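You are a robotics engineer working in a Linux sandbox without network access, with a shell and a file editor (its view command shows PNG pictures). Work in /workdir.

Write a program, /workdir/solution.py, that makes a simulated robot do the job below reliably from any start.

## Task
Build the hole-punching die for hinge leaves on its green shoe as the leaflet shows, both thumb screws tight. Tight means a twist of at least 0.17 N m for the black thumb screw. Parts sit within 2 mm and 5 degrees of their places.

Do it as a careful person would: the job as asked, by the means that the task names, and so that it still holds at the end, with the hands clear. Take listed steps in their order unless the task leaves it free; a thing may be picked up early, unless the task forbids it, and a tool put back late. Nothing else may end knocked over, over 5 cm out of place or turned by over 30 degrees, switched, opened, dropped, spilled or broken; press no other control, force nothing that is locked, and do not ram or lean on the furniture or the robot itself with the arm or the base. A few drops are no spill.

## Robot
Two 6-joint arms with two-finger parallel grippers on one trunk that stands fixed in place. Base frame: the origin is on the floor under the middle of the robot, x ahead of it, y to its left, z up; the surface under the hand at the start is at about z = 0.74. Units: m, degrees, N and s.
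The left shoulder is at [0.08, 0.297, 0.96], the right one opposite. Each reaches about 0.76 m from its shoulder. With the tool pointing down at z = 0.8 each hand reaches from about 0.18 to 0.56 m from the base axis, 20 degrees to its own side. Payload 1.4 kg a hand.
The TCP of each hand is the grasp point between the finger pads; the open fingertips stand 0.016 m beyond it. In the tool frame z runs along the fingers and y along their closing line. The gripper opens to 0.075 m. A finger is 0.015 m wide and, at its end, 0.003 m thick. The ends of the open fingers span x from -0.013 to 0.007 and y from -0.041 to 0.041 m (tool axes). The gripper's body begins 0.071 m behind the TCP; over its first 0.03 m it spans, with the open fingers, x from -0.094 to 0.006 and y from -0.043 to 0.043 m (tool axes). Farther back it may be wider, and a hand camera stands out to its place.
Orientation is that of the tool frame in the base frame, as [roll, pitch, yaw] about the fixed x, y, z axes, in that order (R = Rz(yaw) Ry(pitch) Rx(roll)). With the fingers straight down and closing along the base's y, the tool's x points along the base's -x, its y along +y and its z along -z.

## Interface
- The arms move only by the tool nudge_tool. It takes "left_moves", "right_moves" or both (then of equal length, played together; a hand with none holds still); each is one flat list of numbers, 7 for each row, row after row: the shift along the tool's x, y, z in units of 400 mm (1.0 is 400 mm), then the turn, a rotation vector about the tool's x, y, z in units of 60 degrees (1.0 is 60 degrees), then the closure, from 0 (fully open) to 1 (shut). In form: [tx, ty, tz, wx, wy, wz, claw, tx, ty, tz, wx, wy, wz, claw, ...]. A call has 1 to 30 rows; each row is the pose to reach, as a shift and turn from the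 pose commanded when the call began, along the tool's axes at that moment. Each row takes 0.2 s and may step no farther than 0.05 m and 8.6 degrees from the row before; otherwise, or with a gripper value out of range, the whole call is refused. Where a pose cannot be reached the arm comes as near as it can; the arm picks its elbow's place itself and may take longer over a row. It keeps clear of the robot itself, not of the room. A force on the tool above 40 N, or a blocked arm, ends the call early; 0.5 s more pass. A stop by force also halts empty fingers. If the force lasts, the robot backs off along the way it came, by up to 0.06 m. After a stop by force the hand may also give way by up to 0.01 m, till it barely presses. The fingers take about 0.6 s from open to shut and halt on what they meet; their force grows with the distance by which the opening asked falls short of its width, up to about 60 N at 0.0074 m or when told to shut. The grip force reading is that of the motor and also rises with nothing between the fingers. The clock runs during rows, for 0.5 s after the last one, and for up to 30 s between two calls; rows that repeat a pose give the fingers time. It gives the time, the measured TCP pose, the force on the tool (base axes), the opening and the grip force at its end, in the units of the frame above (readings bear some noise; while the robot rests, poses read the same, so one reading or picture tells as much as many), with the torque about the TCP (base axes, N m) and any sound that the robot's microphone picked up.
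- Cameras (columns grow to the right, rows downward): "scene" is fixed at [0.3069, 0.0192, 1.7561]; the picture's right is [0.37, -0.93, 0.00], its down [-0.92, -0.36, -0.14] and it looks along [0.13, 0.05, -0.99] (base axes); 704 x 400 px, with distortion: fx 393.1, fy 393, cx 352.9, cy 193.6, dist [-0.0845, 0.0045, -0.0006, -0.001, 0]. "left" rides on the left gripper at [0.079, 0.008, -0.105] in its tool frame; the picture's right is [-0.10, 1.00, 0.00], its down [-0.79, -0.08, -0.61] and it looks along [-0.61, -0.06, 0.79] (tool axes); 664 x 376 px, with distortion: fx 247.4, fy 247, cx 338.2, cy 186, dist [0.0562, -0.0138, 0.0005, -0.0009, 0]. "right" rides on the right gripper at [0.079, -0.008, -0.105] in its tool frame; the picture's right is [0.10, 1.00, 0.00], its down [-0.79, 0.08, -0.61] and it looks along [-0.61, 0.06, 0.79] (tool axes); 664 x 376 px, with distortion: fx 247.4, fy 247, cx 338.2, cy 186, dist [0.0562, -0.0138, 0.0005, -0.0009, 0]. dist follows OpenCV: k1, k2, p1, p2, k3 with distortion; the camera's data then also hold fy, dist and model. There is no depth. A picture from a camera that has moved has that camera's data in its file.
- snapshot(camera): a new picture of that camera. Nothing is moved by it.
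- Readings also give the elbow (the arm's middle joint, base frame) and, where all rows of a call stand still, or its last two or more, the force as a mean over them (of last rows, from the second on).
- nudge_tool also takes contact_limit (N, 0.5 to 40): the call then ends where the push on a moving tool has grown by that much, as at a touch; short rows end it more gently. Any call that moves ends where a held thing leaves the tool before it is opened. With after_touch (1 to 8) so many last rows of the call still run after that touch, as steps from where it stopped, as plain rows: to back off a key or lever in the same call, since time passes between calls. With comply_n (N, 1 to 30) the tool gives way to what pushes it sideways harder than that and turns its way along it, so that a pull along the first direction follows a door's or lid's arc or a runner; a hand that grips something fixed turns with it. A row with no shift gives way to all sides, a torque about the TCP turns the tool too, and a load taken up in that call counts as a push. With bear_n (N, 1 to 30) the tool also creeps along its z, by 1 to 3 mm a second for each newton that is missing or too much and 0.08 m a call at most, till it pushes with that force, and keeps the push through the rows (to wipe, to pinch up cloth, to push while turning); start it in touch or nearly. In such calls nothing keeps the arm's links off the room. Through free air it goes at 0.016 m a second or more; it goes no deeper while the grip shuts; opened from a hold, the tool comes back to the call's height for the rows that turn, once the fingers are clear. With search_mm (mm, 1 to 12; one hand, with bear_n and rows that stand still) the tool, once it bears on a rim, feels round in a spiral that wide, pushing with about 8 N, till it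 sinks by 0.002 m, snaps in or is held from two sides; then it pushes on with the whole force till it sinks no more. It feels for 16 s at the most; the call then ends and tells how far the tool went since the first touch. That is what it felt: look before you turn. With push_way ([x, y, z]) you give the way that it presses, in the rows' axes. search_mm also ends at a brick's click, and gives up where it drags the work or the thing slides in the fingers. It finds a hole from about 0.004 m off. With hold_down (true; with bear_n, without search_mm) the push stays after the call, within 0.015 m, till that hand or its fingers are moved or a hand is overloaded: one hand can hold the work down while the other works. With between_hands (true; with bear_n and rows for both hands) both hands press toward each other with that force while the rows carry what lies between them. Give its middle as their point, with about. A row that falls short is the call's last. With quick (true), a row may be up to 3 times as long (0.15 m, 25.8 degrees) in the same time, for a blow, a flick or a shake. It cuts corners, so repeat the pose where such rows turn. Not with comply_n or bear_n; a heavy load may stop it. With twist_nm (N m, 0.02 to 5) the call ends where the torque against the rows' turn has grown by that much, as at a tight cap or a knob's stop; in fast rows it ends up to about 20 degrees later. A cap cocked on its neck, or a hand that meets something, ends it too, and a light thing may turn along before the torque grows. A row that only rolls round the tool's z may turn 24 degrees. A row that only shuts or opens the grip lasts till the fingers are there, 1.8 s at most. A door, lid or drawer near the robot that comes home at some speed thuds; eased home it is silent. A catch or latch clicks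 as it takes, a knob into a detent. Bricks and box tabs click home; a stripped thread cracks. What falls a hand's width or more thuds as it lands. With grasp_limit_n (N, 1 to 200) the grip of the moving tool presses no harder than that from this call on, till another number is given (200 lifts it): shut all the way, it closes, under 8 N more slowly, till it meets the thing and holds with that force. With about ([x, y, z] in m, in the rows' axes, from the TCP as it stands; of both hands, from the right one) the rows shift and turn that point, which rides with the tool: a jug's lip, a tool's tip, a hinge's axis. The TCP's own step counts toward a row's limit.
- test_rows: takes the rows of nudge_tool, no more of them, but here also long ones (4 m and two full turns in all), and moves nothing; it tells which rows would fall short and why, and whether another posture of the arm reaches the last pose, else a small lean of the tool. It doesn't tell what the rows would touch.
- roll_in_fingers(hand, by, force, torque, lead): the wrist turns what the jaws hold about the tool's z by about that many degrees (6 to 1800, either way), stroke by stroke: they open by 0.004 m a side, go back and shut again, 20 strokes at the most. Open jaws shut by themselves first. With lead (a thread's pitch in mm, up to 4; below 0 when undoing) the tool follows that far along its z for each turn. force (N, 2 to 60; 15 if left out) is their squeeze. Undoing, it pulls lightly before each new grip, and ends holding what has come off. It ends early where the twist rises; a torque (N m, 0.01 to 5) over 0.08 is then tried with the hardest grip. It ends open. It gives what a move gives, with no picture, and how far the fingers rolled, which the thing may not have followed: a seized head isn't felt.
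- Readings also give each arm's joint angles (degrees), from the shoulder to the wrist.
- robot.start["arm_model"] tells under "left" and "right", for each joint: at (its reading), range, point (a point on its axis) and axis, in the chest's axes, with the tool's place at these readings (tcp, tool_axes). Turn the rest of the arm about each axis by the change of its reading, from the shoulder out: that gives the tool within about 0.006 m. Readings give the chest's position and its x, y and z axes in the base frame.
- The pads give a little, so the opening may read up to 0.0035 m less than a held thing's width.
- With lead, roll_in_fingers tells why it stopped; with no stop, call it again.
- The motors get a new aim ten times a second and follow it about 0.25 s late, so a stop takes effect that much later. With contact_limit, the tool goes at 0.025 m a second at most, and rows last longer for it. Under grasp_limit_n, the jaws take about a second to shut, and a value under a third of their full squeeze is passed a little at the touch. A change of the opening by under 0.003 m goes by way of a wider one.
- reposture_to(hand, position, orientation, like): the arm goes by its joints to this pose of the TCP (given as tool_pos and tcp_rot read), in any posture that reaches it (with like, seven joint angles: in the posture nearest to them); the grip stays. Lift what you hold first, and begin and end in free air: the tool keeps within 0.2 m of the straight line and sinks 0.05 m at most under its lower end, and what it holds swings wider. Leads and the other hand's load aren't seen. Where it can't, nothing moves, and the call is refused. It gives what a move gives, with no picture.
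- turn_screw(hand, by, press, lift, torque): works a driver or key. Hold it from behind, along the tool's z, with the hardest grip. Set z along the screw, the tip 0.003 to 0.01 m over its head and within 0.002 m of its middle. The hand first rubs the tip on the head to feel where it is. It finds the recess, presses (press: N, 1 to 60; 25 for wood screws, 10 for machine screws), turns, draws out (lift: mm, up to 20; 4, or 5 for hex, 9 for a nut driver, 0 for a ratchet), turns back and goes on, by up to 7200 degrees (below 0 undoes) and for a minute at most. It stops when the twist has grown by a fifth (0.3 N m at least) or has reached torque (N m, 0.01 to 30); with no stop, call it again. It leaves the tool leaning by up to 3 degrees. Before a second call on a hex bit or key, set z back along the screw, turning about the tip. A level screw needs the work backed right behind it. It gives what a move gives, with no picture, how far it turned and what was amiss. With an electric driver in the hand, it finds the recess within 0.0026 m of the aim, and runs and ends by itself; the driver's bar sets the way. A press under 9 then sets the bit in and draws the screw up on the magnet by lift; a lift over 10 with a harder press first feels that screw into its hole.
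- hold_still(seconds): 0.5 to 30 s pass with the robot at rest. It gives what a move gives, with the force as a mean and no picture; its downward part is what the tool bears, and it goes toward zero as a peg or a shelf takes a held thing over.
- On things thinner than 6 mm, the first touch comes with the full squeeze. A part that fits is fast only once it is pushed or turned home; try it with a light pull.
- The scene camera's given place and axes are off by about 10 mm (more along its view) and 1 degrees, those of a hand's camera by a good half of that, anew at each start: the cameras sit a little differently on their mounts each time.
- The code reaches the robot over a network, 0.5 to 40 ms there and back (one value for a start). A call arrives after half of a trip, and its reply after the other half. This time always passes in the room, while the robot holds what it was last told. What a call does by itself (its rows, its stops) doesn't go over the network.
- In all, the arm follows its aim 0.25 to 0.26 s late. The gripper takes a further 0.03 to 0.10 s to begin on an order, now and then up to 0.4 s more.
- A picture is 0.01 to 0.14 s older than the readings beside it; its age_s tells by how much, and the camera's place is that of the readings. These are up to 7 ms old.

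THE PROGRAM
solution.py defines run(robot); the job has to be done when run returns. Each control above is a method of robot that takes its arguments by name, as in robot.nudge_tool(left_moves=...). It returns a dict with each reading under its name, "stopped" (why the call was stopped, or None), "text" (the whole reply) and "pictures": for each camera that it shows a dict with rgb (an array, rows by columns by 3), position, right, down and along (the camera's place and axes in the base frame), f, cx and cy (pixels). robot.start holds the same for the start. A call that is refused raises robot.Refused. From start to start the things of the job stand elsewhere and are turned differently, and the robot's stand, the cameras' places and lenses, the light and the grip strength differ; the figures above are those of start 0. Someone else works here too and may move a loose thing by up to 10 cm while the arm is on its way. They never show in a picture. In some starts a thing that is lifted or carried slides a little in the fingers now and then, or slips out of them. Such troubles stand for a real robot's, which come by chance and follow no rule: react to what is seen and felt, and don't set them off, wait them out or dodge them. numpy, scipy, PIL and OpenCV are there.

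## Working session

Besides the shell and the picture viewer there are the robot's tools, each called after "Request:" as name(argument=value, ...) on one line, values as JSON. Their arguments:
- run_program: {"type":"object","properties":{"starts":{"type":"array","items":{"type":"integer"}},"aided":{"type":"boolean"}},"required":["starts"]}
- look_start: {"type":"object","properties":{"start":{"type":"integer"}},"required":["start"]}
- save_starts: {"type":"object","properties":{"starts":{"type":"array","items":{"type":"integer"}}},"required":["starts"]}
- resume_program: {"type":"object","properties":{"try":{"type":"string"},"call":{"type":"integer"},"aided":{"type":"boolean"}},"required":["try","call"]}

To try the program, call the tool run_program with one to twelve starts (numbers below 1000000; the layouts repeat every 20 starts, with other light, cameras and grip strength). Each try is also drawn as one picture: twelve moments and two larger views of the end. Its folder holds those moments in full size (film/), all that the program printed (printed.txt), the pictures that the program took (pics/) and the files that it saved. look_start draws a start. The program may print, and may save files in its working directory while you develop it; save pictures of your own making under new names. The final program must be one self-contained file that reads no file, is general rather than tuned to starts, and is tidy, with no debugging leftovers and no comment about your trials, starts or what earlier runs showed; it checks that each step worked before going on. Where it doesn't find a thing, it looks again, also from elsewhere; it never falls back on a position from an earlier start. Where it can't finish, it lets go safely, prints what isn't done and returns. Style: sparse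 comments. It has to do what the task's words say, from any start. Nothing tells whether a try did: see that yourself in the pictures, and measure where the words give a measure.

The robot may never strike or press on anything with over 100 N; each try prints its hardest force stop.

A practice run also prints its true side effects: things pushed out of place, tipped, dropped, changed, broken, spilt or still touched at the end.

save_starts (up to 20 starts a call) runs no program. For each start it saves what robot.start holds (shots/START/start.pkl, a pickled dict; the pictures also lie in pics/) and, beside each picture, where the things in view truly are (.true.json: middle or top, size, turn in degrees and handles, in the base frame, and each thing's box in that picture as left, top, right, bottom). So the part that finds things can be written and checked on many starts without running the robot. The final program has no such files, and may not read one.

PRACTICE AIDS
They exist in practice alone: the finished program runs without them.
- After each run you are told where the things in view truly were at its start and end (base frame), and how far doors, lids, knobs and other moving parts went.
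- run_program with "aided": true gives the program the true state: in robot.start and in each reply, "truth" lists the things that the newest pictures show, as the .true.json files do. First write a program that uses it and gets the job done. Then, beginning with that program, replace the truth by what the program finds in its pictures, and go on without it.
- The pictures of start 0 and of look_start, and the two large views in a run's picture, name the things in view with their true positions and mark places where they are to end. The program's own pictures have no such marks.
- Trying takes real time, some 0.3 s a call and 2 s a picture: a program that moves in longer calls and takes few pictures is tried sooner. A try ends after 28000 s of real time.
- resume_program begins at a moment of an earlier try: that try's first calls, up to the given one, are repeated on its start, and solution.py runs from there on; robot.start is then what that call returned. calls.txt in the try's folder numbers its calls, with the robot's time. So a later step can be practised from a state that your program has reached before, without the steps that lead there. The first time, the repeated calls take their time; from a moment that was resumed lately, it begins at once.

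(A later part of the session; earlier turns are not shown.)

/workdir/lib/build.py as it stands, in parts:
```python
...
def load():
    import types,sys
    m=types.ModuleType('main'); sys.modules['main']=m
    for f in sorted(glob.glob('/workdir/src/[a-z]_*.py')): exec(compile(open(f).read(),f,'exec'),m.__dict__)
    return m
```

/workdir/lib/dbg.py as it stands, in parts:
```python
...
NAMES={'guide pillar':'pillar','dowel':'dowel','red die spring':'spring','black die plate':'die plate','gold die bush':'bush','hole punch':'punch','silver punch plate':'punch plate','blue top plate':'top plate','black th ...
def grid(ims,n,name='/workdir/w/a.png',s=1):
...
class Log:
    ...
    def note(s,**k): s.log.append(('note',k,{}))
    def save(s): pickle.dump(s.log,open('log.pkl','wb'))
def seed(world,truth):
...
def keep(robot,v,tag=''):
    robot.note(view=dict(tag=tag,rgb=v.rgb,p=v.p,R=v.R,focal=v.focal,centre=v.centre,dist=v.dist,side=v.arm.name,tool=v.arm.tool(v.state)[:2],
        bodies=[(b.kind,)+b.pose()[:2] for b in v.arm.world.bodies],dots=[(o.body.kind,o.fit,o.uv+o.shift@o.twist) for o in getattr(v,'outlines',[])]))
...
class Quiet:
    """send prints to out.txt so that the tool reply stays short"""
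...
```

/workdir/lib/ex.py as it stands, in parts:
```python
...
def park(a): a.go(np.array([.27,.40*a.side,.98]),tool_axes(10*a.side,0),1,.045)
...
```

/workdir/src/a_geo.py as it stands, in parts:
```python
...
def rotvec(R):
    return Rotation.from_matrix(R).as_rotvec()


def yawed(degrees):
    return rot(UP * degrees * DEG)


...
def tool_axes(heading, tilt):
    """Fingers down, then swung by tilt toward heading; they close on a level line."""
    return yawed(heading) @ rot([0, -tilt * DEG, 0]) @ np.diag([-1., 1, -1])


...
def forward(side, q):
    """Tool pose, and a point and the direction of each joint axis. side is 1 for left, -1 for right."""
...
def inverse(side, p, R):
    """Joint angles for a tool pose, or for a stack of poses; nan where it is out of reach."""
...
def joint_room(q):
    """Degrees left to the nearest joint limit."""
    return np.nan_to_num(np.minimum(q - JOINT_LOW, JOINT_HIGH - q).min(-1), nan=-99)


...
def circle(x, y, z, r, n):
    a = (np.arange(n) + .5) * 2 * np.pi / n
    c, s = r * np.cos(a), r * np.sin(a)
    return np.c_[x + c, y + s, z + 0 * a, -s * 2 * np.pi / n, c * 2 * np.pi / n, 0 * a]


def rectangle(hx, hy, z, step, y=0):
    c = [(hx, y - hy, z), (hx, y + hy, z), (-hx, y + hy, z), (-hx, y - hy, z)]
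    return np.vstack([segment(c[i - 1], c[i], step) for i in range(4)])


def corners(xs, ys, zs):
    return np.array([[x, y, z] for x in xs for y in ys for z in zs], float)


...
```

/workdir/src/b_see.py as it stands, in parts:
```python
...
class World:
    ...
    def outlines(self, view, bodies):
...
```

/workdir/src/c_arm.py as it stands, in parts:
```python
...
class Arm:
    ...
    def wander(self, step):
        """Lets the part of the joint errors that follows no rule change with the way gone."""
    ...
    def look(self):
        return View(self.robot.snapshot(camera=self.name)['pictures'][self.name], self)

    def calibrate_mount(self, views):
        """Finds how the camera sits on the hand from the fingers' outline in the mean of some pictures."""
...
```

```bash
cd /workdir; cat src/c_arm.py; cat lib/ex.py; cat lib/dbg.py; cat lib/build.py
```

```text
# ---------------------------------------------------------------- arms

OFFSET, SAG, PLAY, GAIN, DRIFT, BASE, MOUNT = (slice(6 * i, 6 * i + 6) for i in range(7))
DRIFT_SIGMA = np.array([.05, .05, .07, .1, .1, .1])
STIFFNESS = np.array([80, 80, 80, 10, 10, 10.]) * DEG
HAND_SOLIDS = [Solid(corners((-94, 8), (-48, 48), (-69, -150))), Solid(corners((66, 100), (-26, 26), (-95, -126))),
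               Solid(corners((8, 70), (-16, 16), (-103, -121)))]
FULL_OPENING = .075


class State:
    """What the motors of one arm read."""

    def __init__(self, q, lag, opening, force):
        self.q, self.lag, self.opening, self.force = q, lag, opening, force


class Arm:
    def __init__(self, robot, world, name):
        self.robot, self.world, self.name = robot, world, name
        self.side = 1 if name == 'left' else -1
        self.errors = np.zeros(42)
        self.errors[SAG] = [.05, .03, .03, .4, .4, .3]
        self.errors[PLAY] = [.14, .04, .02, .04, .1, .08]
        sigma = np.r_[[1, 1, 1.3, 1.8, 1.5, 1.5], [.02, .06, .15, .3, .3, .2], [.03, .03, .03, .04, .04, .04],
                      [.006] * 6, DRIFT_SIGMA, [.003] * 3, [.003] * 3, [.004] * 3, [.007] * 3]
        self.slot = world.add_states(np.diag(sigma ** 2))
        world.arms.append(self)
        along = unit(np.array([-.6094, -.0597 * self.side, .7906]))
        down = unit(cross(along, np.array([-.0975 * self.side, .9952, 0])))
        self.mount = np.array([.079, .0076 * self.side, -.1045]), np.c_[cross(down, along), down, along]
        self.band = np.array([.42, 1.35, .9, .9, .75, .65])
        self.bias = np.array([0, -.2, -.1, -.2, 0, 0])
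        self.held = None
        self.claw = 0.
        self.state = None
        self.read(robot.start)
        self.command = self.state.q.copy()

    # What is known about the pose

    def read(self, reply, force=np.zeros(3)):
        q = np.delete(reply[self.name + '_joint angles'], 2)
        p, R, points, axes = forward(self.side, q)
        read_R = Rotation.from_euler('xyz', reply[self.name + '_tcp_rot'], degrees=True).as_matrix()
        weight = 1 / np.array([1e-4] * 3 + [1e-3] * 3)
        J = jacobian(p, points, axes) * weight[:, None]
        miss = np.r_[reply[self.name + '_tool_pos'] - p, rotvec(read_R @ R.T)] * weight
        q = q + np.linalg.solve(J.T @ J + np.eye(6) / .04 ** 2, J.T @ miss)
        lag = np.zeros(6) if self.state is None else self.lag_at(q)
        if self.state is not None:
            self.wander(q - self.state.q)
        self.state = State(q, lag, reply[self.name + '_grip_width'], force + self.weight())
        self.felt = np.array(reply.get(self.name + '_mean force', reply[self.name + '_wrist_force']))

    def weight(self):
        return -9.8 * UP * (self.held.shape.mass if self.held else 0)

    def lag_at(self, q, state=None):
        """Where each joint stands in its backlash, from -1 to 1, once it has gone to q."""
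        state = state or self.state
        return np.clip(state.lag + (q - state.q) / np.maximum(self.errors[PLAY], .03), -1, 1)

    def wander(self, step):
        """Lets the part of the joint errors that follows no rule change with the way gone."""
        if abs(step).max() < .01:
            return
        kept = np.exp(-norm(step) / 25 - .02)
        k = slice(self.slot.start + DRIFT.start, self.slot.start + DRIFT.stop)
        P = self.world.P
        P[k] *= kept
        P[:, k] *= kept
        P[k, k] += np.diag(DRIFT_SIGMA ** 2 * (1 - kept ** 2))
        self.errors[DRIFT] *= kept

    def correct(self, change):
        self.errors += change[self.slot]

    def error_terms(self, state):
        p, R, points, axes = forward(self.side, state.q)
        torque = gravity_torque(R, points, axes) + (cross(p - points, state.force) * axes).sum(1)
        return np.array([np.ones(6), torque, -state.lag, state.q - [0, 60, 80, 20, 90, 0], np.ones(6)])

    def joint_errors(self, terms):
        return (self.errors[:DRIFT.stop].reshape(5, 6) * terms).sum(0)

    def base(self):
        R = rot(self.errors[BASE][3:])
        return self.errors[BASE][:3] + self.shoulder - R @ self.shoulder, R

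    @property
    def shoulder(self):
        return np.array([.06, .3 * self.side, .96])

    def tool(self, state=None):
        """True pose of the tool, and its twist for a change of the filter's state."""
        state = state or self.state
        if not hasattr(state, 'terms'):
            state.terms = self.error_terms(state)
        p, R, points, axes = forward(self.side, state.q + self.joint_errors(state.terms))
        A = np.zeros((6, len(self.world.P)))
        own = A[:, self.slot]
        own[:, :DRIFT.stop] = np.tile(jacobian(p, points, axes), 5) * state.terms.ravel()
        own[:, BASE] = lever(p - self.shoulder)
        shift, turn = self.base()
        return turn @ p + shift, turn @ R, A

    def camera_in_tool(self):
        return self.mount[0] + self.errors[MOUNT][:3], rot(self.errors[MOUNT][3:]) @ self.mount[1]

    def camera(self, state=None):
        p, R, A = self.tool(state)
        cp, cR = self.camera_in_tool()
        A = lever(R @ cp) @ A
        A[:, self.slot][:, MOUNT] = twice(R)
        return p + R @ cp, R @ cR, A

    def solids(self, state=None, whole=True):
        state = state or self.state
        p, R, _ = self.tool(state)
        fingers = [(solid, p + R[:, 1] * sign * state.opening / 2, R) for sign in (1, -1) for solid in FINGER_SOLIDS[sign]]
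        return fingers + [(solid, p, R) for solid in HAND_SOLIDS if whole]

    def joints_for(self, p, R, before=None):
        """The readings at which the tool truly has this pose."""
        shift, turn = self.base()
        true = inverse(self.side, turn.T @ (p - shift), turn.T @ R)
        if np.isnan(true).any():
            raise Trouble('a pose is out of reach')
        before = before or self.state
        terms = self.error_terms(State(true - self.errors[OFFSET], before.lag, 0, self.weight()))
        free = true - self.joint_errors(terms)
        lag = np.where(abs(free - before.q) > .03, np.sign(free - before.q), before.lag)
        return State(free + self.errors[PLAY] * (lag - before.lag), lag, before.opening, self.weight())

    def look(self):
        return View(self.robot.snapshot(camera=self.name)['pictures'][self.name], self)

    def calibrate_mount(self, views):
        """Finds how the camera sits on the hand from the fingers' outline in the mean of some pictures."""
        view = views[-1]
        mean = View({'rgb': np.mean([v.rgb for v in views], 0).astype(np.uint8), 'f': view.focal[0], 'fy': view.focal[1],
                     'cx': view.centre[0], 'cy': view.centre[1], 'dist': view.dist}, self)
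        mean.state = view.state
        lines = []
        for sign in (1, -1):
            V = (FINGER_OUTLINE + [0, view.state.opening / MM / 2, 0]) * [1, sign, 1]
            lines += [segment(V[i], V[i + 1], 2.5) for i in (0, 1, 2, 4, 5, 6)]
        lines = np.vstack(lines) * MM
        for _ in range(3):
            mean.locate()
            outline = Outline(mean, None, self.tool(view.state), lines, np.zeros(len(lines), bool))
            outline.prepare()
            change, learnt = self.world.align([outline])
            self.world.correct(change)
        self.world.P -= (learnt + learnt.T) / 2
        mean.outlines = [outline]
        return mean

    # Motion

    def send(self, commands, force=np.zeros(3), **options):
        """Plays joint commands as rows, cut into steps that the tool accepts."""
        rows, before = [], self.command
        last = forward(self.side, before)[:2]
        for q in commands:
            p, R = forward(self.side, q)[:2]
            count = int(max(norm(p - last[0]) / .046, norm(rotvec(last[1].T @ R)) / DEG / 7.9)) + 1
            rows += [before + (q - before) * (k + 1) / count for k in range(count)]
            before, last = q, (p, R)
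        for i in range(0, len(rows), 30):
            p0, R0 = forward(self.side, self.command)[:2]
            moves = []
            for q in rows[i:i + 30]:
                p, R = forward(self.side, q)[:2]
                moves += [*(R0.T @ (p - p0) / .4), *(rotvec(R0.T @ R) / DEG / 60), self.claw]
            reply = self.robot.nudge_tool(**{self.name + '_moves': [float(x) for x in moves]}, **options)
            self.command = rows[i:i + 30][-1]
            self.read(reply, force)
            if reply['stopped'] or 'out of reach' in reply['text']:
                raise Trouble(reply['stopped'] or 'a row fell short: ' + reply['text'])
        return reply

    def give(self, q, force):
        """By how much the joints yield to a force on the tool."""
        p, _, points, axes = forward(self.side, q)
        return (cross(p - points, force) * axes).sum(1) / STIFFNESS

    def rest(self, q):
        return q + self.bias - self.give(q, self.weight())

    def follow(self, path, hold=3, learn=True):
        """Goes through joint readings, leading each joint by its friction."""
        commands, way, before = [], np.zeros(6), self.state.q
        start = before
        for q in path:
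            moving = abs(q - before) > .03
            way, before = np.where(moving, np.sign(q - before), way), np.where(moving, q, before)
            commands.append(self.rest(q) + self.band * way)
        goal = path[-1]
        reply = self.send(commands + commands[-1:] * hold + [self.rest(goal)])
        if learn and hold >= 3:
            short = np.clip(goal - self.state.q, -.5, .5) * (way != 0) * np.clip(abs(goal - start), .3, 1)
            self.bias += .3 * short
            self.band = np.clip(self.band + .3 * short * way, .2, 2.5)
        return reply

    def line(self, poses, step=.035, turn=6.):
        """Joint readings along straight lines through true poses."""
        p0, R0, _ = self.tool()
        path, state = [], self.state
        for p, R in poses:
            w = rotvec(R0.T @ R)
            count = int(max(norm(p - p0) / step, norm(w) / DEG / turn)) + 1
            for t in (np.arange(count) + 1) / count:
                state = self.joints_for(p0 + (p - p0) * t, R0 @ rot(w * t), state)
                path.append(state.q)
            p0, R0 = p, R
        return path

    def go(self, p, R, hold=3, step=.035):
        return self.follow(self.line([(p, R)], step), hold)

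    def grip(self, opening, limit=None, rows=3):
        self.claw = float(np.clip(1 - opening / FULL_OPENING, 0, 1))
        return self.send([self.command] * rows, **({'grasp_limit_n': limit} if limit else {}))


class Trouble(Exception):
    pass
from dbg import *
def see(robot,arm,tag='',bodies=None):
    v=arm.look(); f=arm.world.fit(v,bodies); keep(robot,v,tag); return f
def park(a): a.go(np.array([.27,.40*a.side,.98]),tool_axes(10*a.side,0),1,.045)
def radial(a,p): return bearing(p-a.shoulder)
def mintilt(a,p,h=None,lo=0):
    h=radial(a,p) if h is None else h
    for t in range(lo,60,2):
        if joint_room(inverse(a.side,np.array(p),tool_axes(h,t)))>8: return t
def boot(robot):
    w=restore(robot)
    if w: return w
    w=World(); L,R=Arm(robot,w,'left'),Arm(robot,w,'right'); shoe=seed(w,robot.start['truth'])
    park(L); park(R)
    for a in (L,R):
        s=a.side; V=[]
        for p,h,t in (((.27,.28,.93),-5,0),((.45,.33,.92),0,0),((.43,.12,.90),-20,0),((.30,.08,.90),-30,0)):
            a.go(np.array(p)*[1,s,1],tool_axes(h*s,t),3,.045); V.append(a.look())
        park(a); m=a.calibrate_mount(V); print(a.name,'mount',a.errors[MOUNT]*1000,m.outlines[0].fit)
        for i,v in enumerate(V[::-1]):
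            a.wander(np.full(6,10.))
            f=w.fit(v,[shoe] if i==0 else None); keep(robot,v,'survey'); print('  shoe fit',f.get(shoe))
        a.wander(np.full(6,10.))
    checkpoint(robot,w,'survey')
    return w
def settle(a,p,R,n=3,tol=.4*MM):
    for i in range(n):
        a.go(p,R,3 if i==0 else 4); e=a.tool()[0]-p; print('     settle',e*1000)
        if norm(e)<tol: break
def pin(body,z,point,axes,sigma):
    """measurement: body-frame point z lies at world point along given axes"""
    p,R,A=body.pose(); r=R[:,2]*z; axes=np.atleast_2d(axes)
    body.world.observe(axes@(lever(r)@A)[:3],axes@(point-p-r),sigma)
def inhand(b):
    P=b.world.P[b.slot,b.slot]; return 'foot %s axis %s sd %s'%((b.p*1000).round(1),np.degrees(np.arctan2(-b.R[:2,2],-b.R[2,2])).round(1),np.r_[np.sqrt(np.diag(P))[:3]*1000,np.sqrt(np.diag(P))[3:5]/DEG].round(2))
def grasp(robot,a,b,h,t,g,width,limit=40,tip=(-.001,0,.008)):
    Rt=tool_axes(h,t); at=lambda:b.point(z=g)-Rt@tip
    a.claw=1-(width+.014)/.075
    a.follow(a.line([(np.r_[at()[:2],max(.89,at()[2]+.06)],Rt),(at()+UP*(b.shape.height-g+.02),Rt)]))
    print(' fit',see(robot,a,'pre').get(b)); a.go(at(),Rt,step=.012); print(' fit',see(robot,a,'at').get(b),(a.tool()[0]-at())*1000)
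    if norm(a.tool()[0]-at())>1.2*MM: a.go(at(),Rt,4); print('  ',(a.tool()[0]-at())*1000)
    a.grip(0,limit,3); print(' opening',a.state.opening,robot.log[-1][2][a.name+'_grasp_force'])
    b.pass_to(a); a.held=b; b.loosen([.4,2,.3],[4,1,1])
    A=np.zeros((2,len(a.world.P))); r=b.R[:,2]*g; A[0,b.slot]=lever(r)[1]; A[1,b.slot]=np.r_[0,0,0,cross(b.R[:,2],EYE[1])]
    a.world.observe(A,-np.array([(b.p+r)[1],b.R[1,2]]),[.15*MM,.3*DEG]); print(' ',inhand(b))
def carry_pose(a,b,foot,h):
    """tool pose that has the held part upright with its foot there, heading h"""
    R0=tool_axes(h,20); Rt=rot(swing(R0@b.R[:,2],UP))@R0
    return foot-Rt@b.p,Rt
def observer(a,target,h,dist=.2,elev=35):
    Rt=tool_axes(h,38); d=yawed(h)@[np.cos(elev*DEG),0,-np.sin(elev*DEG)]
    return target-d*dist-Rt@a.mount[0],Rt
import os; os.environ['OMP_NUM_THREADS']='1'; os.environ['OPENBLAS_NUM_THREADS']='1'
import pickle,time,numpy as np,cv2,build
cv2.setNumThreads(1)
M=build.load()
from main import *
np.set_printoptions(precision=3,suppress=True,linewidth=170)
NAMES={'guide pillar':'pillar','dowel':'dowel','red die spring':'spring','black die plate':'die plate','gold die bush':'bush','hole punch':'punch','silver punch plate':'punch plate','blue top plate':'top plate','black thumb screw':'screw'}
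def grid(ims,n,name='/workdir/w/a.png',s=1):
    ims=[np.ascontiguousarray(i) for i in ims]
    ims=[np.dstack([i]*3) if i.ndim==2 else i for i in ims]
    h=max(i.shape[0] for i in ims); w=max(i.shape[1] for i in ims)
    ims=[np.pad(i,((0,h-i.shape[0]),(0,w-i.shape[1]),(0,0))) for i in ims]
    while len(ims)%n: ims.append(np.zeros_like(ims[0]))
    g=np.vstack([np.hstack(ims[i:i+n]) for i in range(0,len(ims),n)])
    if s!=1: g=cv2.resize(g,None,fx=s,fy=s,interpolation=cv2.INTER_CUBIC if s>1 else cv2.INTER_AREA)
    cv2.imwrite(name,g[...,::-1])
def overlay(v,s=2,at=None,half=(80,60),dots=True,gain=1):
    im=cv2.resize(np.clip(v.rgb*float(gain),0,255).astype(np.uint8),None,fx=s,fy=s,interpolation=cv2.INTER_CUBIC)
    for o in getattr(v,'outlines',[]) if dots else []:
        v0=(v.p,v.R); 
        for u in (o.uv+o.shift@o.twist+.5)*s-.5: cv2.circle(im,(int(u[0]*16),int(u[1]*16)),10,(255,0,255) if o.fit>.2 else (255,255,0),-1,cv2.LINE_AA,4)
    if at is not None:
        u=(v.project(at) if len(at)==3 else np.array(at)); u=np.clip(u,half,v.size-half).astype(int)
        im=im[(u[1]-half[1])*s:(u[1]+half[1])*s,(u[0]-half[0])*s:(u[0]+half[0])*s]
    return im
class Log:
    def __init__(s,robot):
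        s.r=robot; s.log=[('start',{},robot.start)]; s.start=robot.start; s.Refused=robot.Refused; s.truth=robot.start.get('truth')
    def __getattr__(s,n):
        if n.startswith('__'): raise AttributeError(n)
        def f(**k):
            r=getattr(s.r,n)(**k); s.log.append((n,k,r)); s.truth=r.get('truth') or s.truth; return r
        return f
    def note(s,**k): s.log.append(('note',k,{}))
    def save(s): pickle.dump(s.log,open('log.pkl','wb'))
def seed(world,truth):
    pil=min([t['centre'] for t in truth if t['name']=='guide pillar'],key=lambda c:c[1]); sh=np.array([pil[0]-.03,pil[1]-.295,.762])
    shoe=world.add('shoe',sh,EYE,.01,.01)
    world.add('rack',sh+[-.02,.28,0],EYE,3,.3); world.add('tray',sh+[-.055,-.26,-.004],EYE,4,.3)
    for t in truth:
        k=NAMES.get(t['name'])
        if not k or t['tilt']>3: continue
        R=yawed(t['yaw']+90) if 'plate' in k else EYE
        world.add(k,np.array(t['centre'])-UP*SHAPES[k].height/2,R,.5,[.2,.2,.6] if t['tilt']==0 else 2)
    return shoe
import hashlib,traceback
Log.__getstate__=lambda s:{}
def key(r): return hashlib.md5(repr((round(r['t'],1),r['left_joint angles'],r['right_joint angles'])).encode()).hexdigest()[:10]
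def checkpoint(robot,obj,label=''):
    r=robot.hold_still(seconds=.5); n=sum(x[0] not in('note','start') for x in robot.log)+getattr(robot,'base',0)
    pickle.dump((n,obj),open(f'ck_{n}.pkl','wb')); print(f'[checkpoint {label}: call {n} t={r["t"]} cpu={time.process_time():.0f}]')
def restore(robot):
    robot.base=0
    if robot.start['t']==0: return None
    f='/workdir/runs/%s/ck_%s.pkl'%tuple(open('/workdir/resume.txt').read().split())
    robot.base,obj=pickle.load(open(f,'rb')); w=obj if isinstance(obj,World) else obj.world
    for a in w.arms: a.robot=robot; q=a.state.q; a.read(robot.start); print('resume diff',a.state.q-q)
    if hasattr(obj,'robot'): obj.robot=robot
    for b in w.bodies: b.shape=SHAPES[b.kind]
    return obj
def keep(robot,v,tag=''):
    robot.note(view=dict(tag=tag,rgb=v.rgb,p=v.p,R=v.R,focal=v.focal,centre=v.centre,dist=v.dist,side=v.arm.name,tool=v.arm.tool(v.state)[:2],
        bodies=[(b.kind,)+b.pose()[:2] for b in v.arm.world.bodies],dots=[(o.body.kind,o.fit,o.uv+o.shift@o.twist) for o in getattr(v,'outlines',[])]))
def kept(run):
    out=[]
    for n,k,r in pickle.load(open(f'/workdir/runs/{run}/log.pkl','rb')):
        if n=='note' and 'view' in k:
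            v=View.__new__(View); v.__dict__.update(k['view']); v.size=np.array(v.rgb.shape[1::-1]); v.cache={}; out.append(v)
    return out
def show(v,s=2,at=None,half=(80,60),dots=True,gain=1):
    im=cv2.resize(np.clip(v.rgb*float(gain),0,255).astype(np.uint8),None,fx=s,fy=s,interpolation=cv2.INTER_CUBIC)
    for k,f,uv in v.dots if dots else []:
        for u in (uv+.5)*s-.5: cv2.circle(im,(int(u[0]*16),int(u[1]*16)),9,(255,0,255) if f>.2 else (255,255,0),-1,cv2.LINE_AA,4)
    if at is not None:
        u=(v.project(np.array(at)) if len(at)==3 else np.array(at)); u=np.clip(u,half,v.size-half).astype(int)
        im=np.ascontiguousarray(im[(u[1]-half[1])*s:(u[1]+half[1])*s,(u[0]-half[0])*s:(u[0]+half[0])*s])
    cv2.putText(im,v.tag,(3,14),0,.45,(255,255,0),1,cv2.LINE_AA)
    return im

class Quiet:
    """send prints to out.txt so that the tool reply stays short"""
    def __enter__(s):
        import sys; s.old=sys.stdout; sys.stdout=open('out.txt','w',buffering=1)
    def __exit__(s,*a):
        import sys; sys.stdout.close(); sys.stdout=s.old
import glob,os
def text(): return ''.join(open(f).read() for f in sorted(glob.glob('/workdir/src/[a-z]_*.py')))
def load():
    import types,sys
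    m=types.ModuleType('main'); sys.modules['main']=m
    for f in sorted(glob.glob('/workdir/src/[a-z]_*.py')): exec(compile(open(f).read(),f,'exec'),m.__dict__)
    return m
```

View /workdir/start0/pics/000_scene.png

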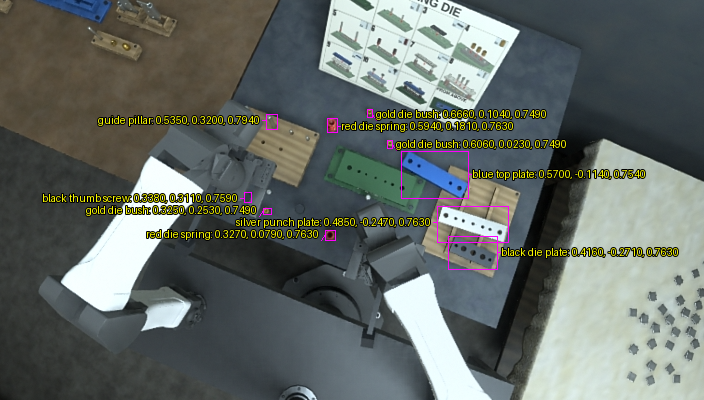

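```bash
cd /workdir; ls w runs shots/0 shots/0/pics; cat w/lay.py; cat shots/0/pics/*scene.true.json | head -c 2500
```

```text
runs:
002_start1
003_start0
004_start0
005_start0
005_start13
005_start4
006_start0
006_start7
007_start0
007_start1
007_start2
008_start0
008_start6
009_start0
009_start13
010_start0
011_start0
012_start0
013_start0
014_start0
015_start5

shots/0:
pics
start.pkl

shots/0/pics:
000_left.json
000_left.png
000_left.true.json
000_right.json
000_right.png
000_right.true.json
000_scene.json
000_scene.png
000_scene.true.json

w:
a.png
b.png
campose.pkl
ekf0.py
err.py
err2.py
finger.npy
finger.py
finger2.py
kin0.py
lay.py
leaf.png
prof.py
rect.py
scenes0.png
scenes1.png
scenes2.png
scenes3.png
shoe.py
steps.py
t.py
import sys; sys.path.insert(0,'/workdir/lib')
from data import *
import json,glob
def layout(i):
    T={}
    for f in glob.glob(f'/workdir/shots/{i}/pics/*.true.json'):
        for t in json.load(open(f))['things']: T[t['name'],tuple(t['centre'])]=t
    T=list(T.values()); pil=[t['centre'] for t in T if t['name']=='guide pillar']
    dw=[t['centre'] for t in T if t['name']=='dowel']
    return T,pil,dw
def mintilt(side,p,heads=None):
    s=SIDE[side]; a=np.degrees(np.arctan2(p[1]-.3*s,p[0]-.06))
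    for t in range(0,70,2):
        for h in ([a] if heads is None else heads):
            if ok(ik(side,np.array(p),pose(h,t))) and ok(ik(side,np.array(p)+[0,0,.04],pose(h,t))): return t
    return 99
if __name__=='__main__':
  for i in range(20):
    T,pil,dw=layout(i); p=min(pil,key=lambda c:c[1]); sh=np.array([p[0]-.03,p[1]-.295])
    s=f'{i:2d} shoe {sh[0]:.3f},{sh[1]:.3f} n={len(T)} '
    s+='L%d/%d R%d/%d '%tuple(mintilt(sd,[sh[0],sh[1]+y,.79]) for sd in SIDE for y in (.072,-.072))
    s+='plate L%d R%d |'%tuple(mintilt(sd,[sh[0],sh[1],.78],(90,-90)) for sd in SIDE)
    for t in sorted(T,key=lambda t:t['name']):
        c=t['centre']; n=t['name'].split()
        if 'plate' in n: h=(t['yaw'],t['yaw']+180); s+=' %s:%d/%d'%(n[0][:3],*[mintilt(sd,c,h) for sd in SIDE])
        else: s+=' %s:%d/%d'%(n[-1][:2],*[mintilt(sd,c) for sd in SIDE])
    print(s.replace('99','-'))
{"time_s": 0.0, "things": [{"name": "guide pillar", "centre": [0.535, 0.38, 0.794], "size": [0.012, 0.012, 0.092], "yaw": -90.0, "tilt": 0, "foot_top_z": [0.748, 0.84]}, {"name": "dowel", "centre": [0.535, 0.27, 0.766], "size": [0.008, 0.008, 0.036], "yaw": -90.0, "tilt": 0, "foot_top_z": [0.748, 0.784]}, {"name": "red die spring", "centre": [0.327, 0.079, 0.763], "size": [0.023, 0.023, 0.046], "yaw": 47.0, "tilt": 0, "foot_top_z": [0.74, 0.786], "box": [325, 230, 335, 240]}, {"name": "guide pillar", "centre": [0.535, 0.32, 0.794], "size": [0.012, 0.012, 0.092], "yaw": -90.0, "tilt": 0, "foot_top_z": [0.748, 0.84], "box": [266, 114, 277, 129]}, {"name": "dowel", "centre": [0.535, 0.225, 0.766], "size": [0.008, 0.008, 0.036], "yaw": -90.0, "tilt": 0, "foot_top_z": [0.748, 0.784]}, {"name": "red die spring", "centre": [0.594, 0.181, 0.763], "size": [0.023, 0.023, 0.046], "yaw": 21.0, "tilt": 0, "foot_top_z":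 [0.74, 0.786], "box": [327, 118, 337, 132]}, {"name": "black die plate", "centre": [0.416, -0.271, 0.763], "size": [0.114, 0.04, 0.01], "yaw": -92.0, "tilt": 0, "foot_top_z": [0.758, 0.768], "box": [448, 236, 497, 269]}, {"name": "gold die bush", "centre": [0.325, 0.253, 0.749], "size": [0.014, 0.014, 0.019], "yaw": 68.0, "tilt": 0, "foot_top_z": [0.74, 0.759], "box": [263, 208, 271, 214]}, {"name": "hole punch", "centre": [0.37, 0.261, 0.76], "size": [0.012, 0.012, 0.041], "yaw": 102.0, "tilt": 0, "foot_top_z": [0.74, 0.781]}, {"name": "gold die bush", "centre": [0.606, 0.023, 0.749], "size": [0.014, 0.014, 0.019], "yaw": 16.0, "tilt": 0, "foot_top_z": [0.74, 0.759], "box": [387, 140, 392, 148]}, {"name": "hole punch", "centre": [0.449, 0.025, 0.76], "size": [0.012, 0.012, 0.041], "yaw": -137.0, "tilt": 0, "foot_top_z": [0.74, 0.781]}, {"name": "gold die bush", "centre": [0.666, 0.104, 0.749], "size": [0.014, 0.014, 0.019], "yaw": -34.0, "tilt": 0, "foot_top_z": [0.74, 0.759], "box": [367, 109, 372, 117]}, {"name": "hole punch", "centre": [0.375, 0.056, 0.76], "size": [0.012, 0.012, 0.041], "yaw": 165.0, "tilt": 0, "foot_top_z": [0.74, 0.781]}, {"name": "silver punch plate", "centre": [0.485, -0.247, 0.763], "size": [0.174, 0.042, 0.01], "yaw": -86.0, "tilt": 0, "foot_top_z": [0.758, 0.768], "box": [437, 206, 508, 242]}, {"name": "blue top plate", "centre": [0.57, -0.114, 0.754], "size": [0.174, 0.042, 0.015], "yaw": -99.0, "tilt": 2, "foot_top_z": [0.743, 0.765], "box": [401, 151, 468, 198]}, {"name": "black thumb screw", "centre": [0.338, 0.311, 0.759
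```

View /workdir/w/leaf.png

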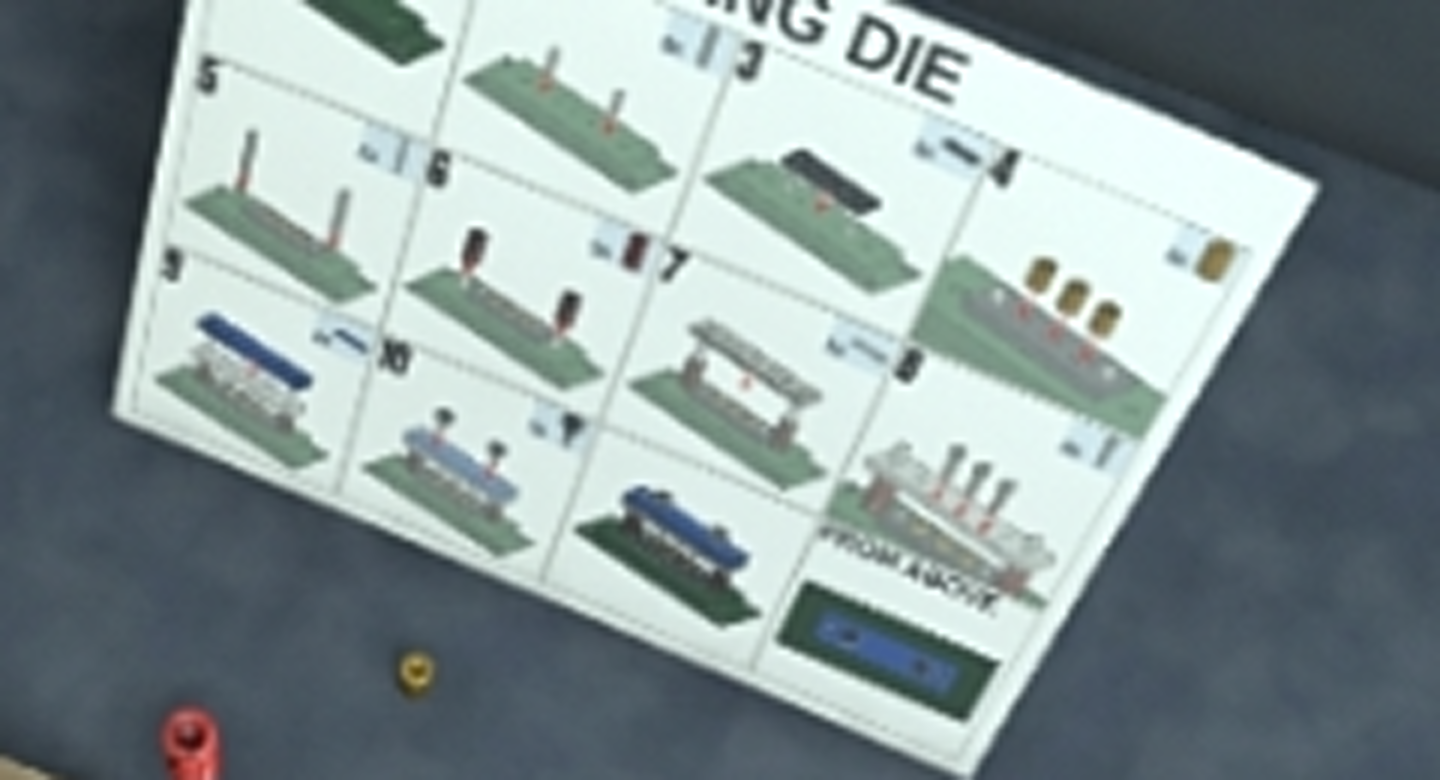

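```bash
cd /workdir; cat > w/map.py <<'E'
import sys; sys.path.insert(0,'/workdir/lib'); sys.path.insert(0,'/workdir/w')
from dbg import *
import json,glob
def layout(i):
    T={}
    for f in glob.glob(f'/workdir/shots/{i}/pics/*.true.json'):
        for t in json.load(open(f))['things']: T[t['name'],tuple(t['centre'])]=t
    return list(T.values())
COL={'pillar':(120,120,120),'dowel':(160,160,160),'spring':(255,0,0),'bush':(220,170,0),'punch':(0,160,160),'screw':(0,0,0),'die plate':(40,40,40),'punch plate':(190,190,200),'top plate':(0,0,255)}
if __name__=='__main__':
  ims=[]
  for i in range(20):
    T=layout(i); im=np.full((260,400,3),255,np.uint8); S=400
    px=lambda x,y:(int(200-y*S),int(260-(x-.15)*S))
    pil=min([t['centre'] for t in T if t['name']=='guide pillar'],key=lambda c:c[1]); sh=np.array([pil[0]-.03,pil[1]-.295])
    def box(c,hx,hy,col,yaw=0,th=1):
        P=(corners((-hx,hx),(-hy,hy),(0,))[[0,1,3,2]]@yawed(yaw).T)[:,:2]+c[:2]
        cv2.polylines(im,[np.array([px(*p) for p in P])],True,col,th)
    box(sh,.04,.098,(0,160,0)); box(sh,.05,.125,(0,160,0)); box(sh+[-.02,.283],.075,.105,(160,100,0)); box(sh+[-.056,-.266],.11,.095,(160,100,0))
    for t in T:
        k=NAMES.get(t['name']); c=np.array(t['centre'])
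        if k is None: print(i,t); continue
        if 'plate' in k: box(c,t['size'][0]/2,t['size'][1]/2,COL[k],t['yaw'],1+(t['tilt']>0))
        else: cv2.circle(im,px(*c[:2]),max(2,int(SHAPES[k].radius*S)),COL[k],-1 if t['tilt']<3 else 1)
        if t['tilt']>0: cv2.putText(im,str(t['tilt']),px(*c[:2]),0,.4,(255,0,255))
    cv2.putText(im,f'{i} n={len(T)}',(3,14),0,.5,(0,0,0)); cv2.rectangle(im,(0,0),(399,259),(0,0,0))
    ims.append(im)
  grid(ims,4)
E
python w/map.py
```

```text
(no output)
```

View /workdir/w/a.png

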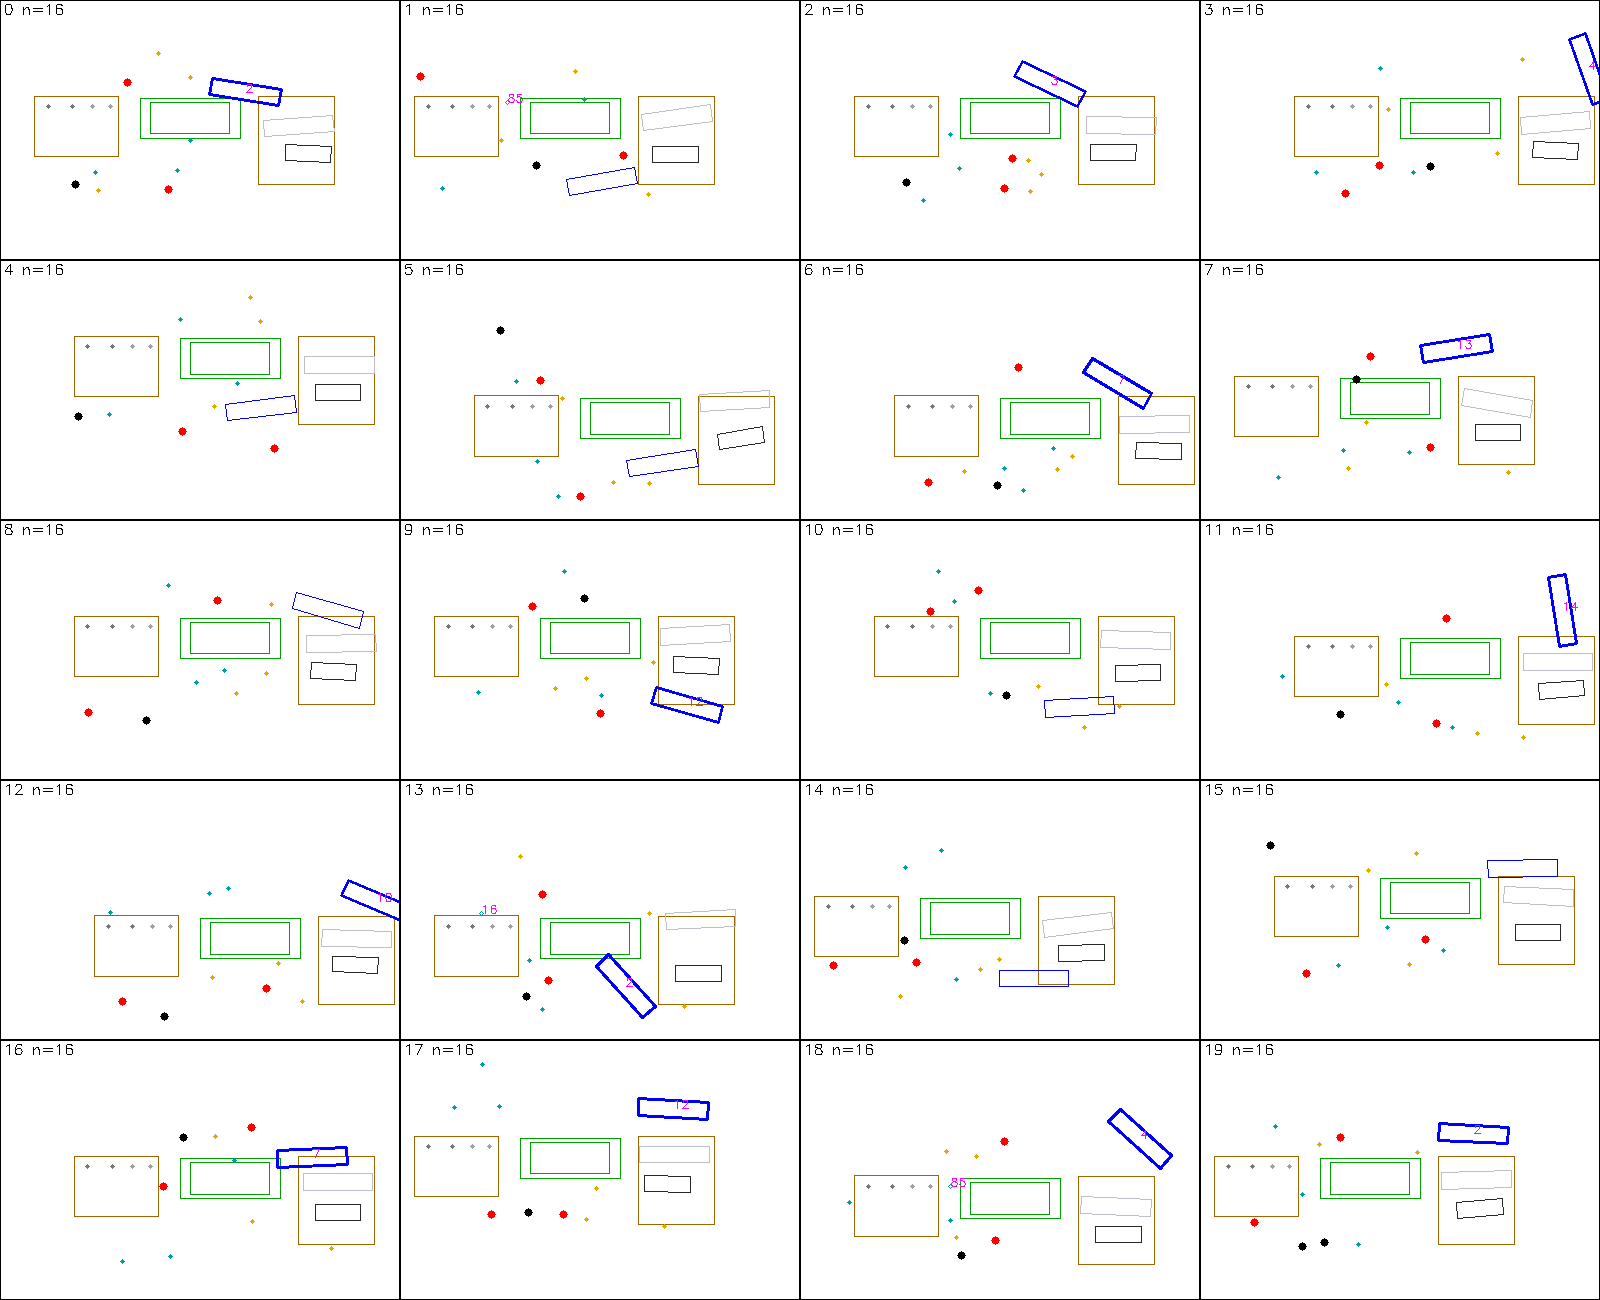

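```bash
cd /workdir; cat > solution.py <<'E'
import sys; sys.path.insert(0,'/workdir/lib')
from ex import *
VIEWS=(((.27,.37,.95),5,-12),((.46,.38,.93),0,0),((.41,.20,.95),40,0),((.45,.12,.93),-20,0),((.36,.22,.95),-60,0),((.30,.10,.95),-20,-12))
def run(robot):
    robot=Log(robot)
    with Quiet():
        try: main(robot)
        except Exception: traceback.print_exc(file=sys.stdout)
    robot.save()
def main(robot):
    w=World(); L,R=Arm(robot,w,'left'),Arm(robot,w,'right'); shoe=seed(w,robot.start['truth'])
    park(L); park(R)
    robot.note(scene=robot.snapshot(camera='scene')['pictures']['scene'])
    for a in (L,R):
        s=a.side; V=[]
        for p,h,t in VIEWS:
            a.go(np.array(p)*[1,s,1],tool_axes(h*s,t),3,.045); V.append(a.look())
        park(a); m=a.calibrate_mount(V); print(a.name,'mount',a.errors[MOUNT]*1000,m.outlines[0].fit)
        for i,v in enumerate(V[::-1]):
            a.wander(np.full(6,10.))
            f=w.fit(v,[shoe] if i==0 else None); keep(robot,v,'survey'); print('  shoe fit',f.get(shoe))
        a.wander(np.full(6,10.))
    rng=np.random.default_rng(int(abs(robot.start['left_tool_pos'][0])*1e4))
    def probe(a,n,box):
        k=0
        while k<n:
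            p=rng.uniform(*box)*[1,a.side,1]; Rt=tool_axes(rng.uniform(-130,130),rng.uniform(-45,55)); q=inverse(a.side,p,Rt)
            if joint_room(q)<4: continue
            k+=1; p0,R0=forward(a.side,a.command)[:2]
            r=robot.test_rows(**{a.name+'_moves':[float(x) for x in [*(R0.T@(p-p0)/.4),*(rotvec(R0.T@Rt)/DEG/60),0]]})
            o=[b for b in w.arms if b is not a][0]
            robot.note(probe=(a.side,q,o.state.q,r['text']))
    probe(L,110,([.19,-.05,.76],[.40,.5,.95]))
    R.go(np.array([.42,-.08,.90]),tool_axes(rng.uniform(20,70),rng.uniform(0,35)),3,.045)
    probe(L,110,([.3,-.05,.77],[.6,.2,.92]))
E
```

```text
(no output)
```

Request:
run_program(starts=[7,17,12,1], aided=true)

```text
start 7: the program ran to its end; ended at 52 s after 250 calls; force stops 0; side effects: none; picture: runs/016_start7/film.png
truly, at the start (base frame, m): guide pillar middle [0.485, 0.38, 0.794], turned -90.0 degrees; dowel middle [0.485, 0.27, 0.766], turned -90.0 degrees; red die spring middle [0.331, -0.075, 0.763], turned 151.0 degrees; guide pillar middle [0.485, 0.32, 0.794], turned -90.0 degrees; dowel middle [0.485, 0.225, 0.766], turned -90.0 degrees; red die spring middle [0.558, 0.074, 0.763], turned -164.0 degrees; black die plate middle [0.37, -0.245, 0.763], turned -90.0 degrees; gold die bush middle [0.269, -0.27, 0.749], turned -157.0 degrees; hole punch middle [0.256, 0.305, 0.76], turned -60.0 degrees; gold die bush middle [0.279, 0.129, 0.749], turned 82.0 degrees; hole punch middle [0.323, 0.141, 0.76], turned 178.0 degrees; gold die bush middle [0.393, 0.083, 0.749], turned -36.0 degrees; hole punch middle [0.319, -0.023, 0.76], turned 173.0 degrees; silver punch plate middle [0.442, -0.243, 0.763], turned -100.0 degrees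; blue top plate middle [0.579, -0.141, 0.752], turned -81.0 degrees; black thumb screw middle [0.502, 0.108, 0.764], turned -140.0 degrees
truly, at the end (base frame, m): guide pillar middle [0.485, 0.38, 0.794], turned -90.0 degrees; dowel middle [0.485, 0.27, 0.766], turned -90.0 degrees; red die spring middle [0.331, -0.075, 0.763], turned 151.0 degrees; guide pillar middle [0.485, 0.32, 0.794], turned -90.0 degrees; dowel middle [0.485, 0.225, 0.766], turned -90.0 degrees; red die spring middle [0.558, 0.074, 0.763], turned -164.0 degrees; black die plate middle [0.37, -0.245, 0.763], turned -90.0 degrees; gold die bush middle [0.269, -0.27, 0.749], turned -157.0 degrees; hole punch middle [0.256, 0.305, 0.76], turned -60.0 degrees; gold die bush middle [0.279, 0.129, 0.749], turned 82.0 degrees; hole punch middle [0.323, 0.141, 0.76], turned 178.0 degrees; gold die bush middle [0.393, 0.083, 0.749], turned -36.0 degrees; hole punch middle [0.319, -0.023, 0.76], turned 173.0 degrees; silver punch plate middle [0.442, -0.243, 0.763], turned -100.0 degrees; blue top plate middle [0.579, -0.141, 0.752], turned -81.0 degrees; black thumb screw middle [0.502, 0.108, 0.764], turned -140.0 degrees

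start 17: the program ran to its end; ended at 49 s after 250 calls; force stops 0; side effects: none; picture: runs/016_start17/film.png
truly, at the start (base frame, m): guide pillar middle [0.535, 0.43, 0.794], turned -90.0 degrees; dowel middle [0.535, 0.32, 0.766], turned -90.0 degrees; red die spring middle [0.363, 0.091, 0.763], turned -158.0 degrees; guide pillar middle [0.535, 0.37, 0.794], turned -90.0 degrees; dowel middle [0.535, 0.275, 0.766], turned -90.0 degrees; red die spring middle [0.364, 0.272, 0.763], turned -26.0 degrees; black die plate middle [0.44, -0.169, 0.763], turned -91.0 degrees; gold die bush middle [0.351, 0.035, 0.749], turned -174.0 degrees; hole punch middle [0.634, 0.251, 0.76], turned 140.0 degrees; gold die bush middle [0.428, 0.008, 0.749], turned 1.0 degrees; hole punch middle [0.738, 0.294, 0.76], turned 108.0 degrees; gold die bush middle [0.335, -0.16, 0.749], turned -176.0 degrees; hole punch middle [0.632, 0.363, 0.76], turned 151.0 degrees; silver punch plate middle [0.514, -0.186, 0.763], turned -90.0 degrees; blue top plate middle [0.628, -0.183, 0.753], turned 87.0 degrees; black thumb screw middle [0.37, 0.178, 0.759], turned 10.0 degrees
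truly, at the end (base frame, m): guide pillar middle [0.535, 0.43, 0.794], turned -90.0 degrees; dowel middle [0.535, 0.32, 0.766], turned -90.0 degrees; red die spring middle [0.363, 0.091, 0.763], turned -158.0 degrees; guide pillar middle [0.535, 0.37, 0.794], turned -90.0 degrees; dowel middle [0.535, 0.275, 0.766], turned -90.0 degrees; red die spring middle [0.364, 0.272, 0.763], turned -26.0 degrees; black die plate middle [0.44, -0.169, 0.763], turned -91.0 degrees; gold die bush middle [0.351, 0.035, 0.749], turned -174.0 degrees; hole punch middle [0.634, 0.251, 0.76], turned 140.0 degrees; gold die bush middle [0.428, 0.008, 0.749], turned 1.0 degrees; hole punch middle [0.738, 0.294, 0.76], turned 108.0 degrees; gold die bush middle [0.335, -0.16, 0.749], turned -176.0 degrees; hole punch middle [0.632, 0.363, 0.76], turned 151.0 degrees; silver punch plate middle [0.514, -0.186, 0.763], turned -90.0 degrees; blue top plate middle [0.628, -0.183, 0.753], turned 87.0 degrees; black thumb screw middle [0.37, 0.178, 0.759], turned 10.0 degrees

start 12: the program ran to its end; ended at 49 s after 250 calls; force stops 0; side effects: none; picture: runs/016_start12/film.png
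truly, at the start (base frame, m): guide pillar middle [0.435, 0.23, 0.794], turned -90.0 degrees; dowel middle [0.435, 0.12, 0.766], turned -90.0 degrees; red die spring middle [0.247, 0.193, 0.763], turned 18.0 degrees; guide pillar middle [0.435, 0.17, 0.794], turned -90.0 degrees; dowel middle [0.435, 0.075, 0.766], turned -90.0 degrees; red die spring middle [0.28, -0.165, 0.763], turned -29.0 degrees; black die plate middle [0.338, -0.388, 0.763], turned -92.0 degrees; gold die bush middle [0.246, -0.256, 0.749], turned -128.0 degrees; hole punch middle [0.47, 0.224, 0.76], turned 157.0 degrees; gold die bush middle [0.306, -0.031, 0.749], turned 10.0 degrees; hole punch middle [0.53, -0.072, 0.76], turned -160.0 degrees; gold die bush middle [0.342, -0.196, 0.749], turned 179.0 degrees; hole punch middle [0.517, -0.024, 0.76], turned 8.0 degrees; silver punch plate middle [0.403, -0.392, 0.763], turned -91.0 degrees; blue top plate middle [0.496, -0.442, 0.764], turned -113.0 degrees; black thumb screw middle [0.21, 0.089, 0.759], turned 114.0 degrees
truly, at the end (base frame, m): guide pillar middle [0.435, 0.23, 0.794], turned -90.0 degrees; dowel middle [0.435, 0.12, 0.766], turned -90.0 degrees; red die spring middle [0.247, 0.193, 0.763], turned 18.0 degrees; guide pillar middle [0.435, 0.17, 0.794], turned -90.0 degrees; dowel middle [0.435, 0.075, 0.766], turned -90.0 degrees; red die spring middle [0.28, -0.165, 0.763], turned -29.0 degrees; black die plate middle [0.338, -0.388, 0.763], turned -92.0 degrees; gold die bush middle [0.246, -0.256, 0.749], turned -128.0 degrees; hole punch middle [0.47, 0.224, 0.76], turned 157.0 degrees; gold die bush middle [0.306, -0.031, 0.749], turned 10.0 degrees; hole punch middle [0.53, -0.072, 0.76], turned -160.0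 degrees; gold die bush middle [0.342, -0.196, 0.749], turned 179.0 degrees; hole punch middle [0.517, -0.024, 0.76], turned 8.0 degrees; silver punch plate middle [0.403, -0.392, 0.763], turned -91.0 degrees; blue top plate middle [0.496, -0.442, 0.764], turned -113.0 degrees; black thumb screw middle [0.21, 0.089, 0.759], turned 114.0 degrees

start 1: the program ran to its end; ended at 49 s after 250 calls; force stops 0; side effects: none; picture: runs/016_start1/film.png
truly, at the start (base frame, m): guide pillar middle [0.535, 0.43, 0.794], turned -90.0 degrees; dowel middle [0.535, 0.32, 0.766], turned -90.0 degrees; red die spring middle [0.412, -0.059, 0.763], turned -103.0 degrees; guide pillar middle [0.535, 0.37, 0.794], turned -90.0 degrees; dowel middle [0.535, 0.275, 0.766], turned -90.0 degrees; red die spring middle [0.61, 0.448, 0.763], turned 81.0 degrees; black die plate middle [0.413, -0.189, 0.763], turned -90.0 degrees; gold die bush middle [0.45, 0.246, 0.749], turned -152.0 degrees; hole punch middle [0.329, 0.395, 0.76], turned -32.0 degrees; gold die bush middle [0.621, 0.061, 0.749], turned 54.0 degrees; hole punch middle [0.551, 0.04, 0.765], turned -52.0 degrees; gold die bush middle [0.313, -0.121, 0.749], turned 12.0 degrees; hole punch middle [0.544, 0.231, 0.745], turned -106.0 degrees; silver punch plate middle [0.506, -0.193, 0.763], turned -82.0 degrees; blue top plate middle [0.346, -0.005, 0.747], turned -80.0 degrees; black thumb screw middle [0.387, 0.159, 0.759], turned 117.0 degrees
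truly, at the end (base frame, m): guide pillar middle [0.535, 0.43, 0.794], turned -90.0 degrees; dowel middle [0.535, 0.32, 0.766], turned -90.0 degrees; red die spring middle [0.412, -0.059, 0.763], turned -103.0 degrees; guide pillar middle [0.535, 0.37, 0.794], turned -90.0 degrees; dowel middle [0.535, 0.275, 0.766], turned -90.0 degrees; red die spring middle [0.61, 0.448, 0.763], turned 81.0 degrees; black die plate middle [0.413, -0.189, 0.763], turned -90.0 degrees; gold die bush middle [0.45, 0.246, 0.749], turned -152.0 degrees; hole punch middle [0.329, 0.395, 0.76], turned -32.0 degrees; gold die bush middle [0.621, 0.061, 0.749], turned 54.0 degrees; hole punch middle [0.551, 0.04, 0.765], turned -52.0 degrees; gold die bush middle [0.313, -0.121, 0.749], turned 12.0 degrees; hole punch middle [0.544, 0.231, 0.745], turned -106.0 degrees; silver punch plate middle [0.506, -0.193, 0.763], turned -82.0 degrees; blue top plate middle [0.346, -0.005, 0.747], turned -80.0 degrees; black thumb screw middle [0.387, 0.159, 0.759], turned 117.0 degrees
```

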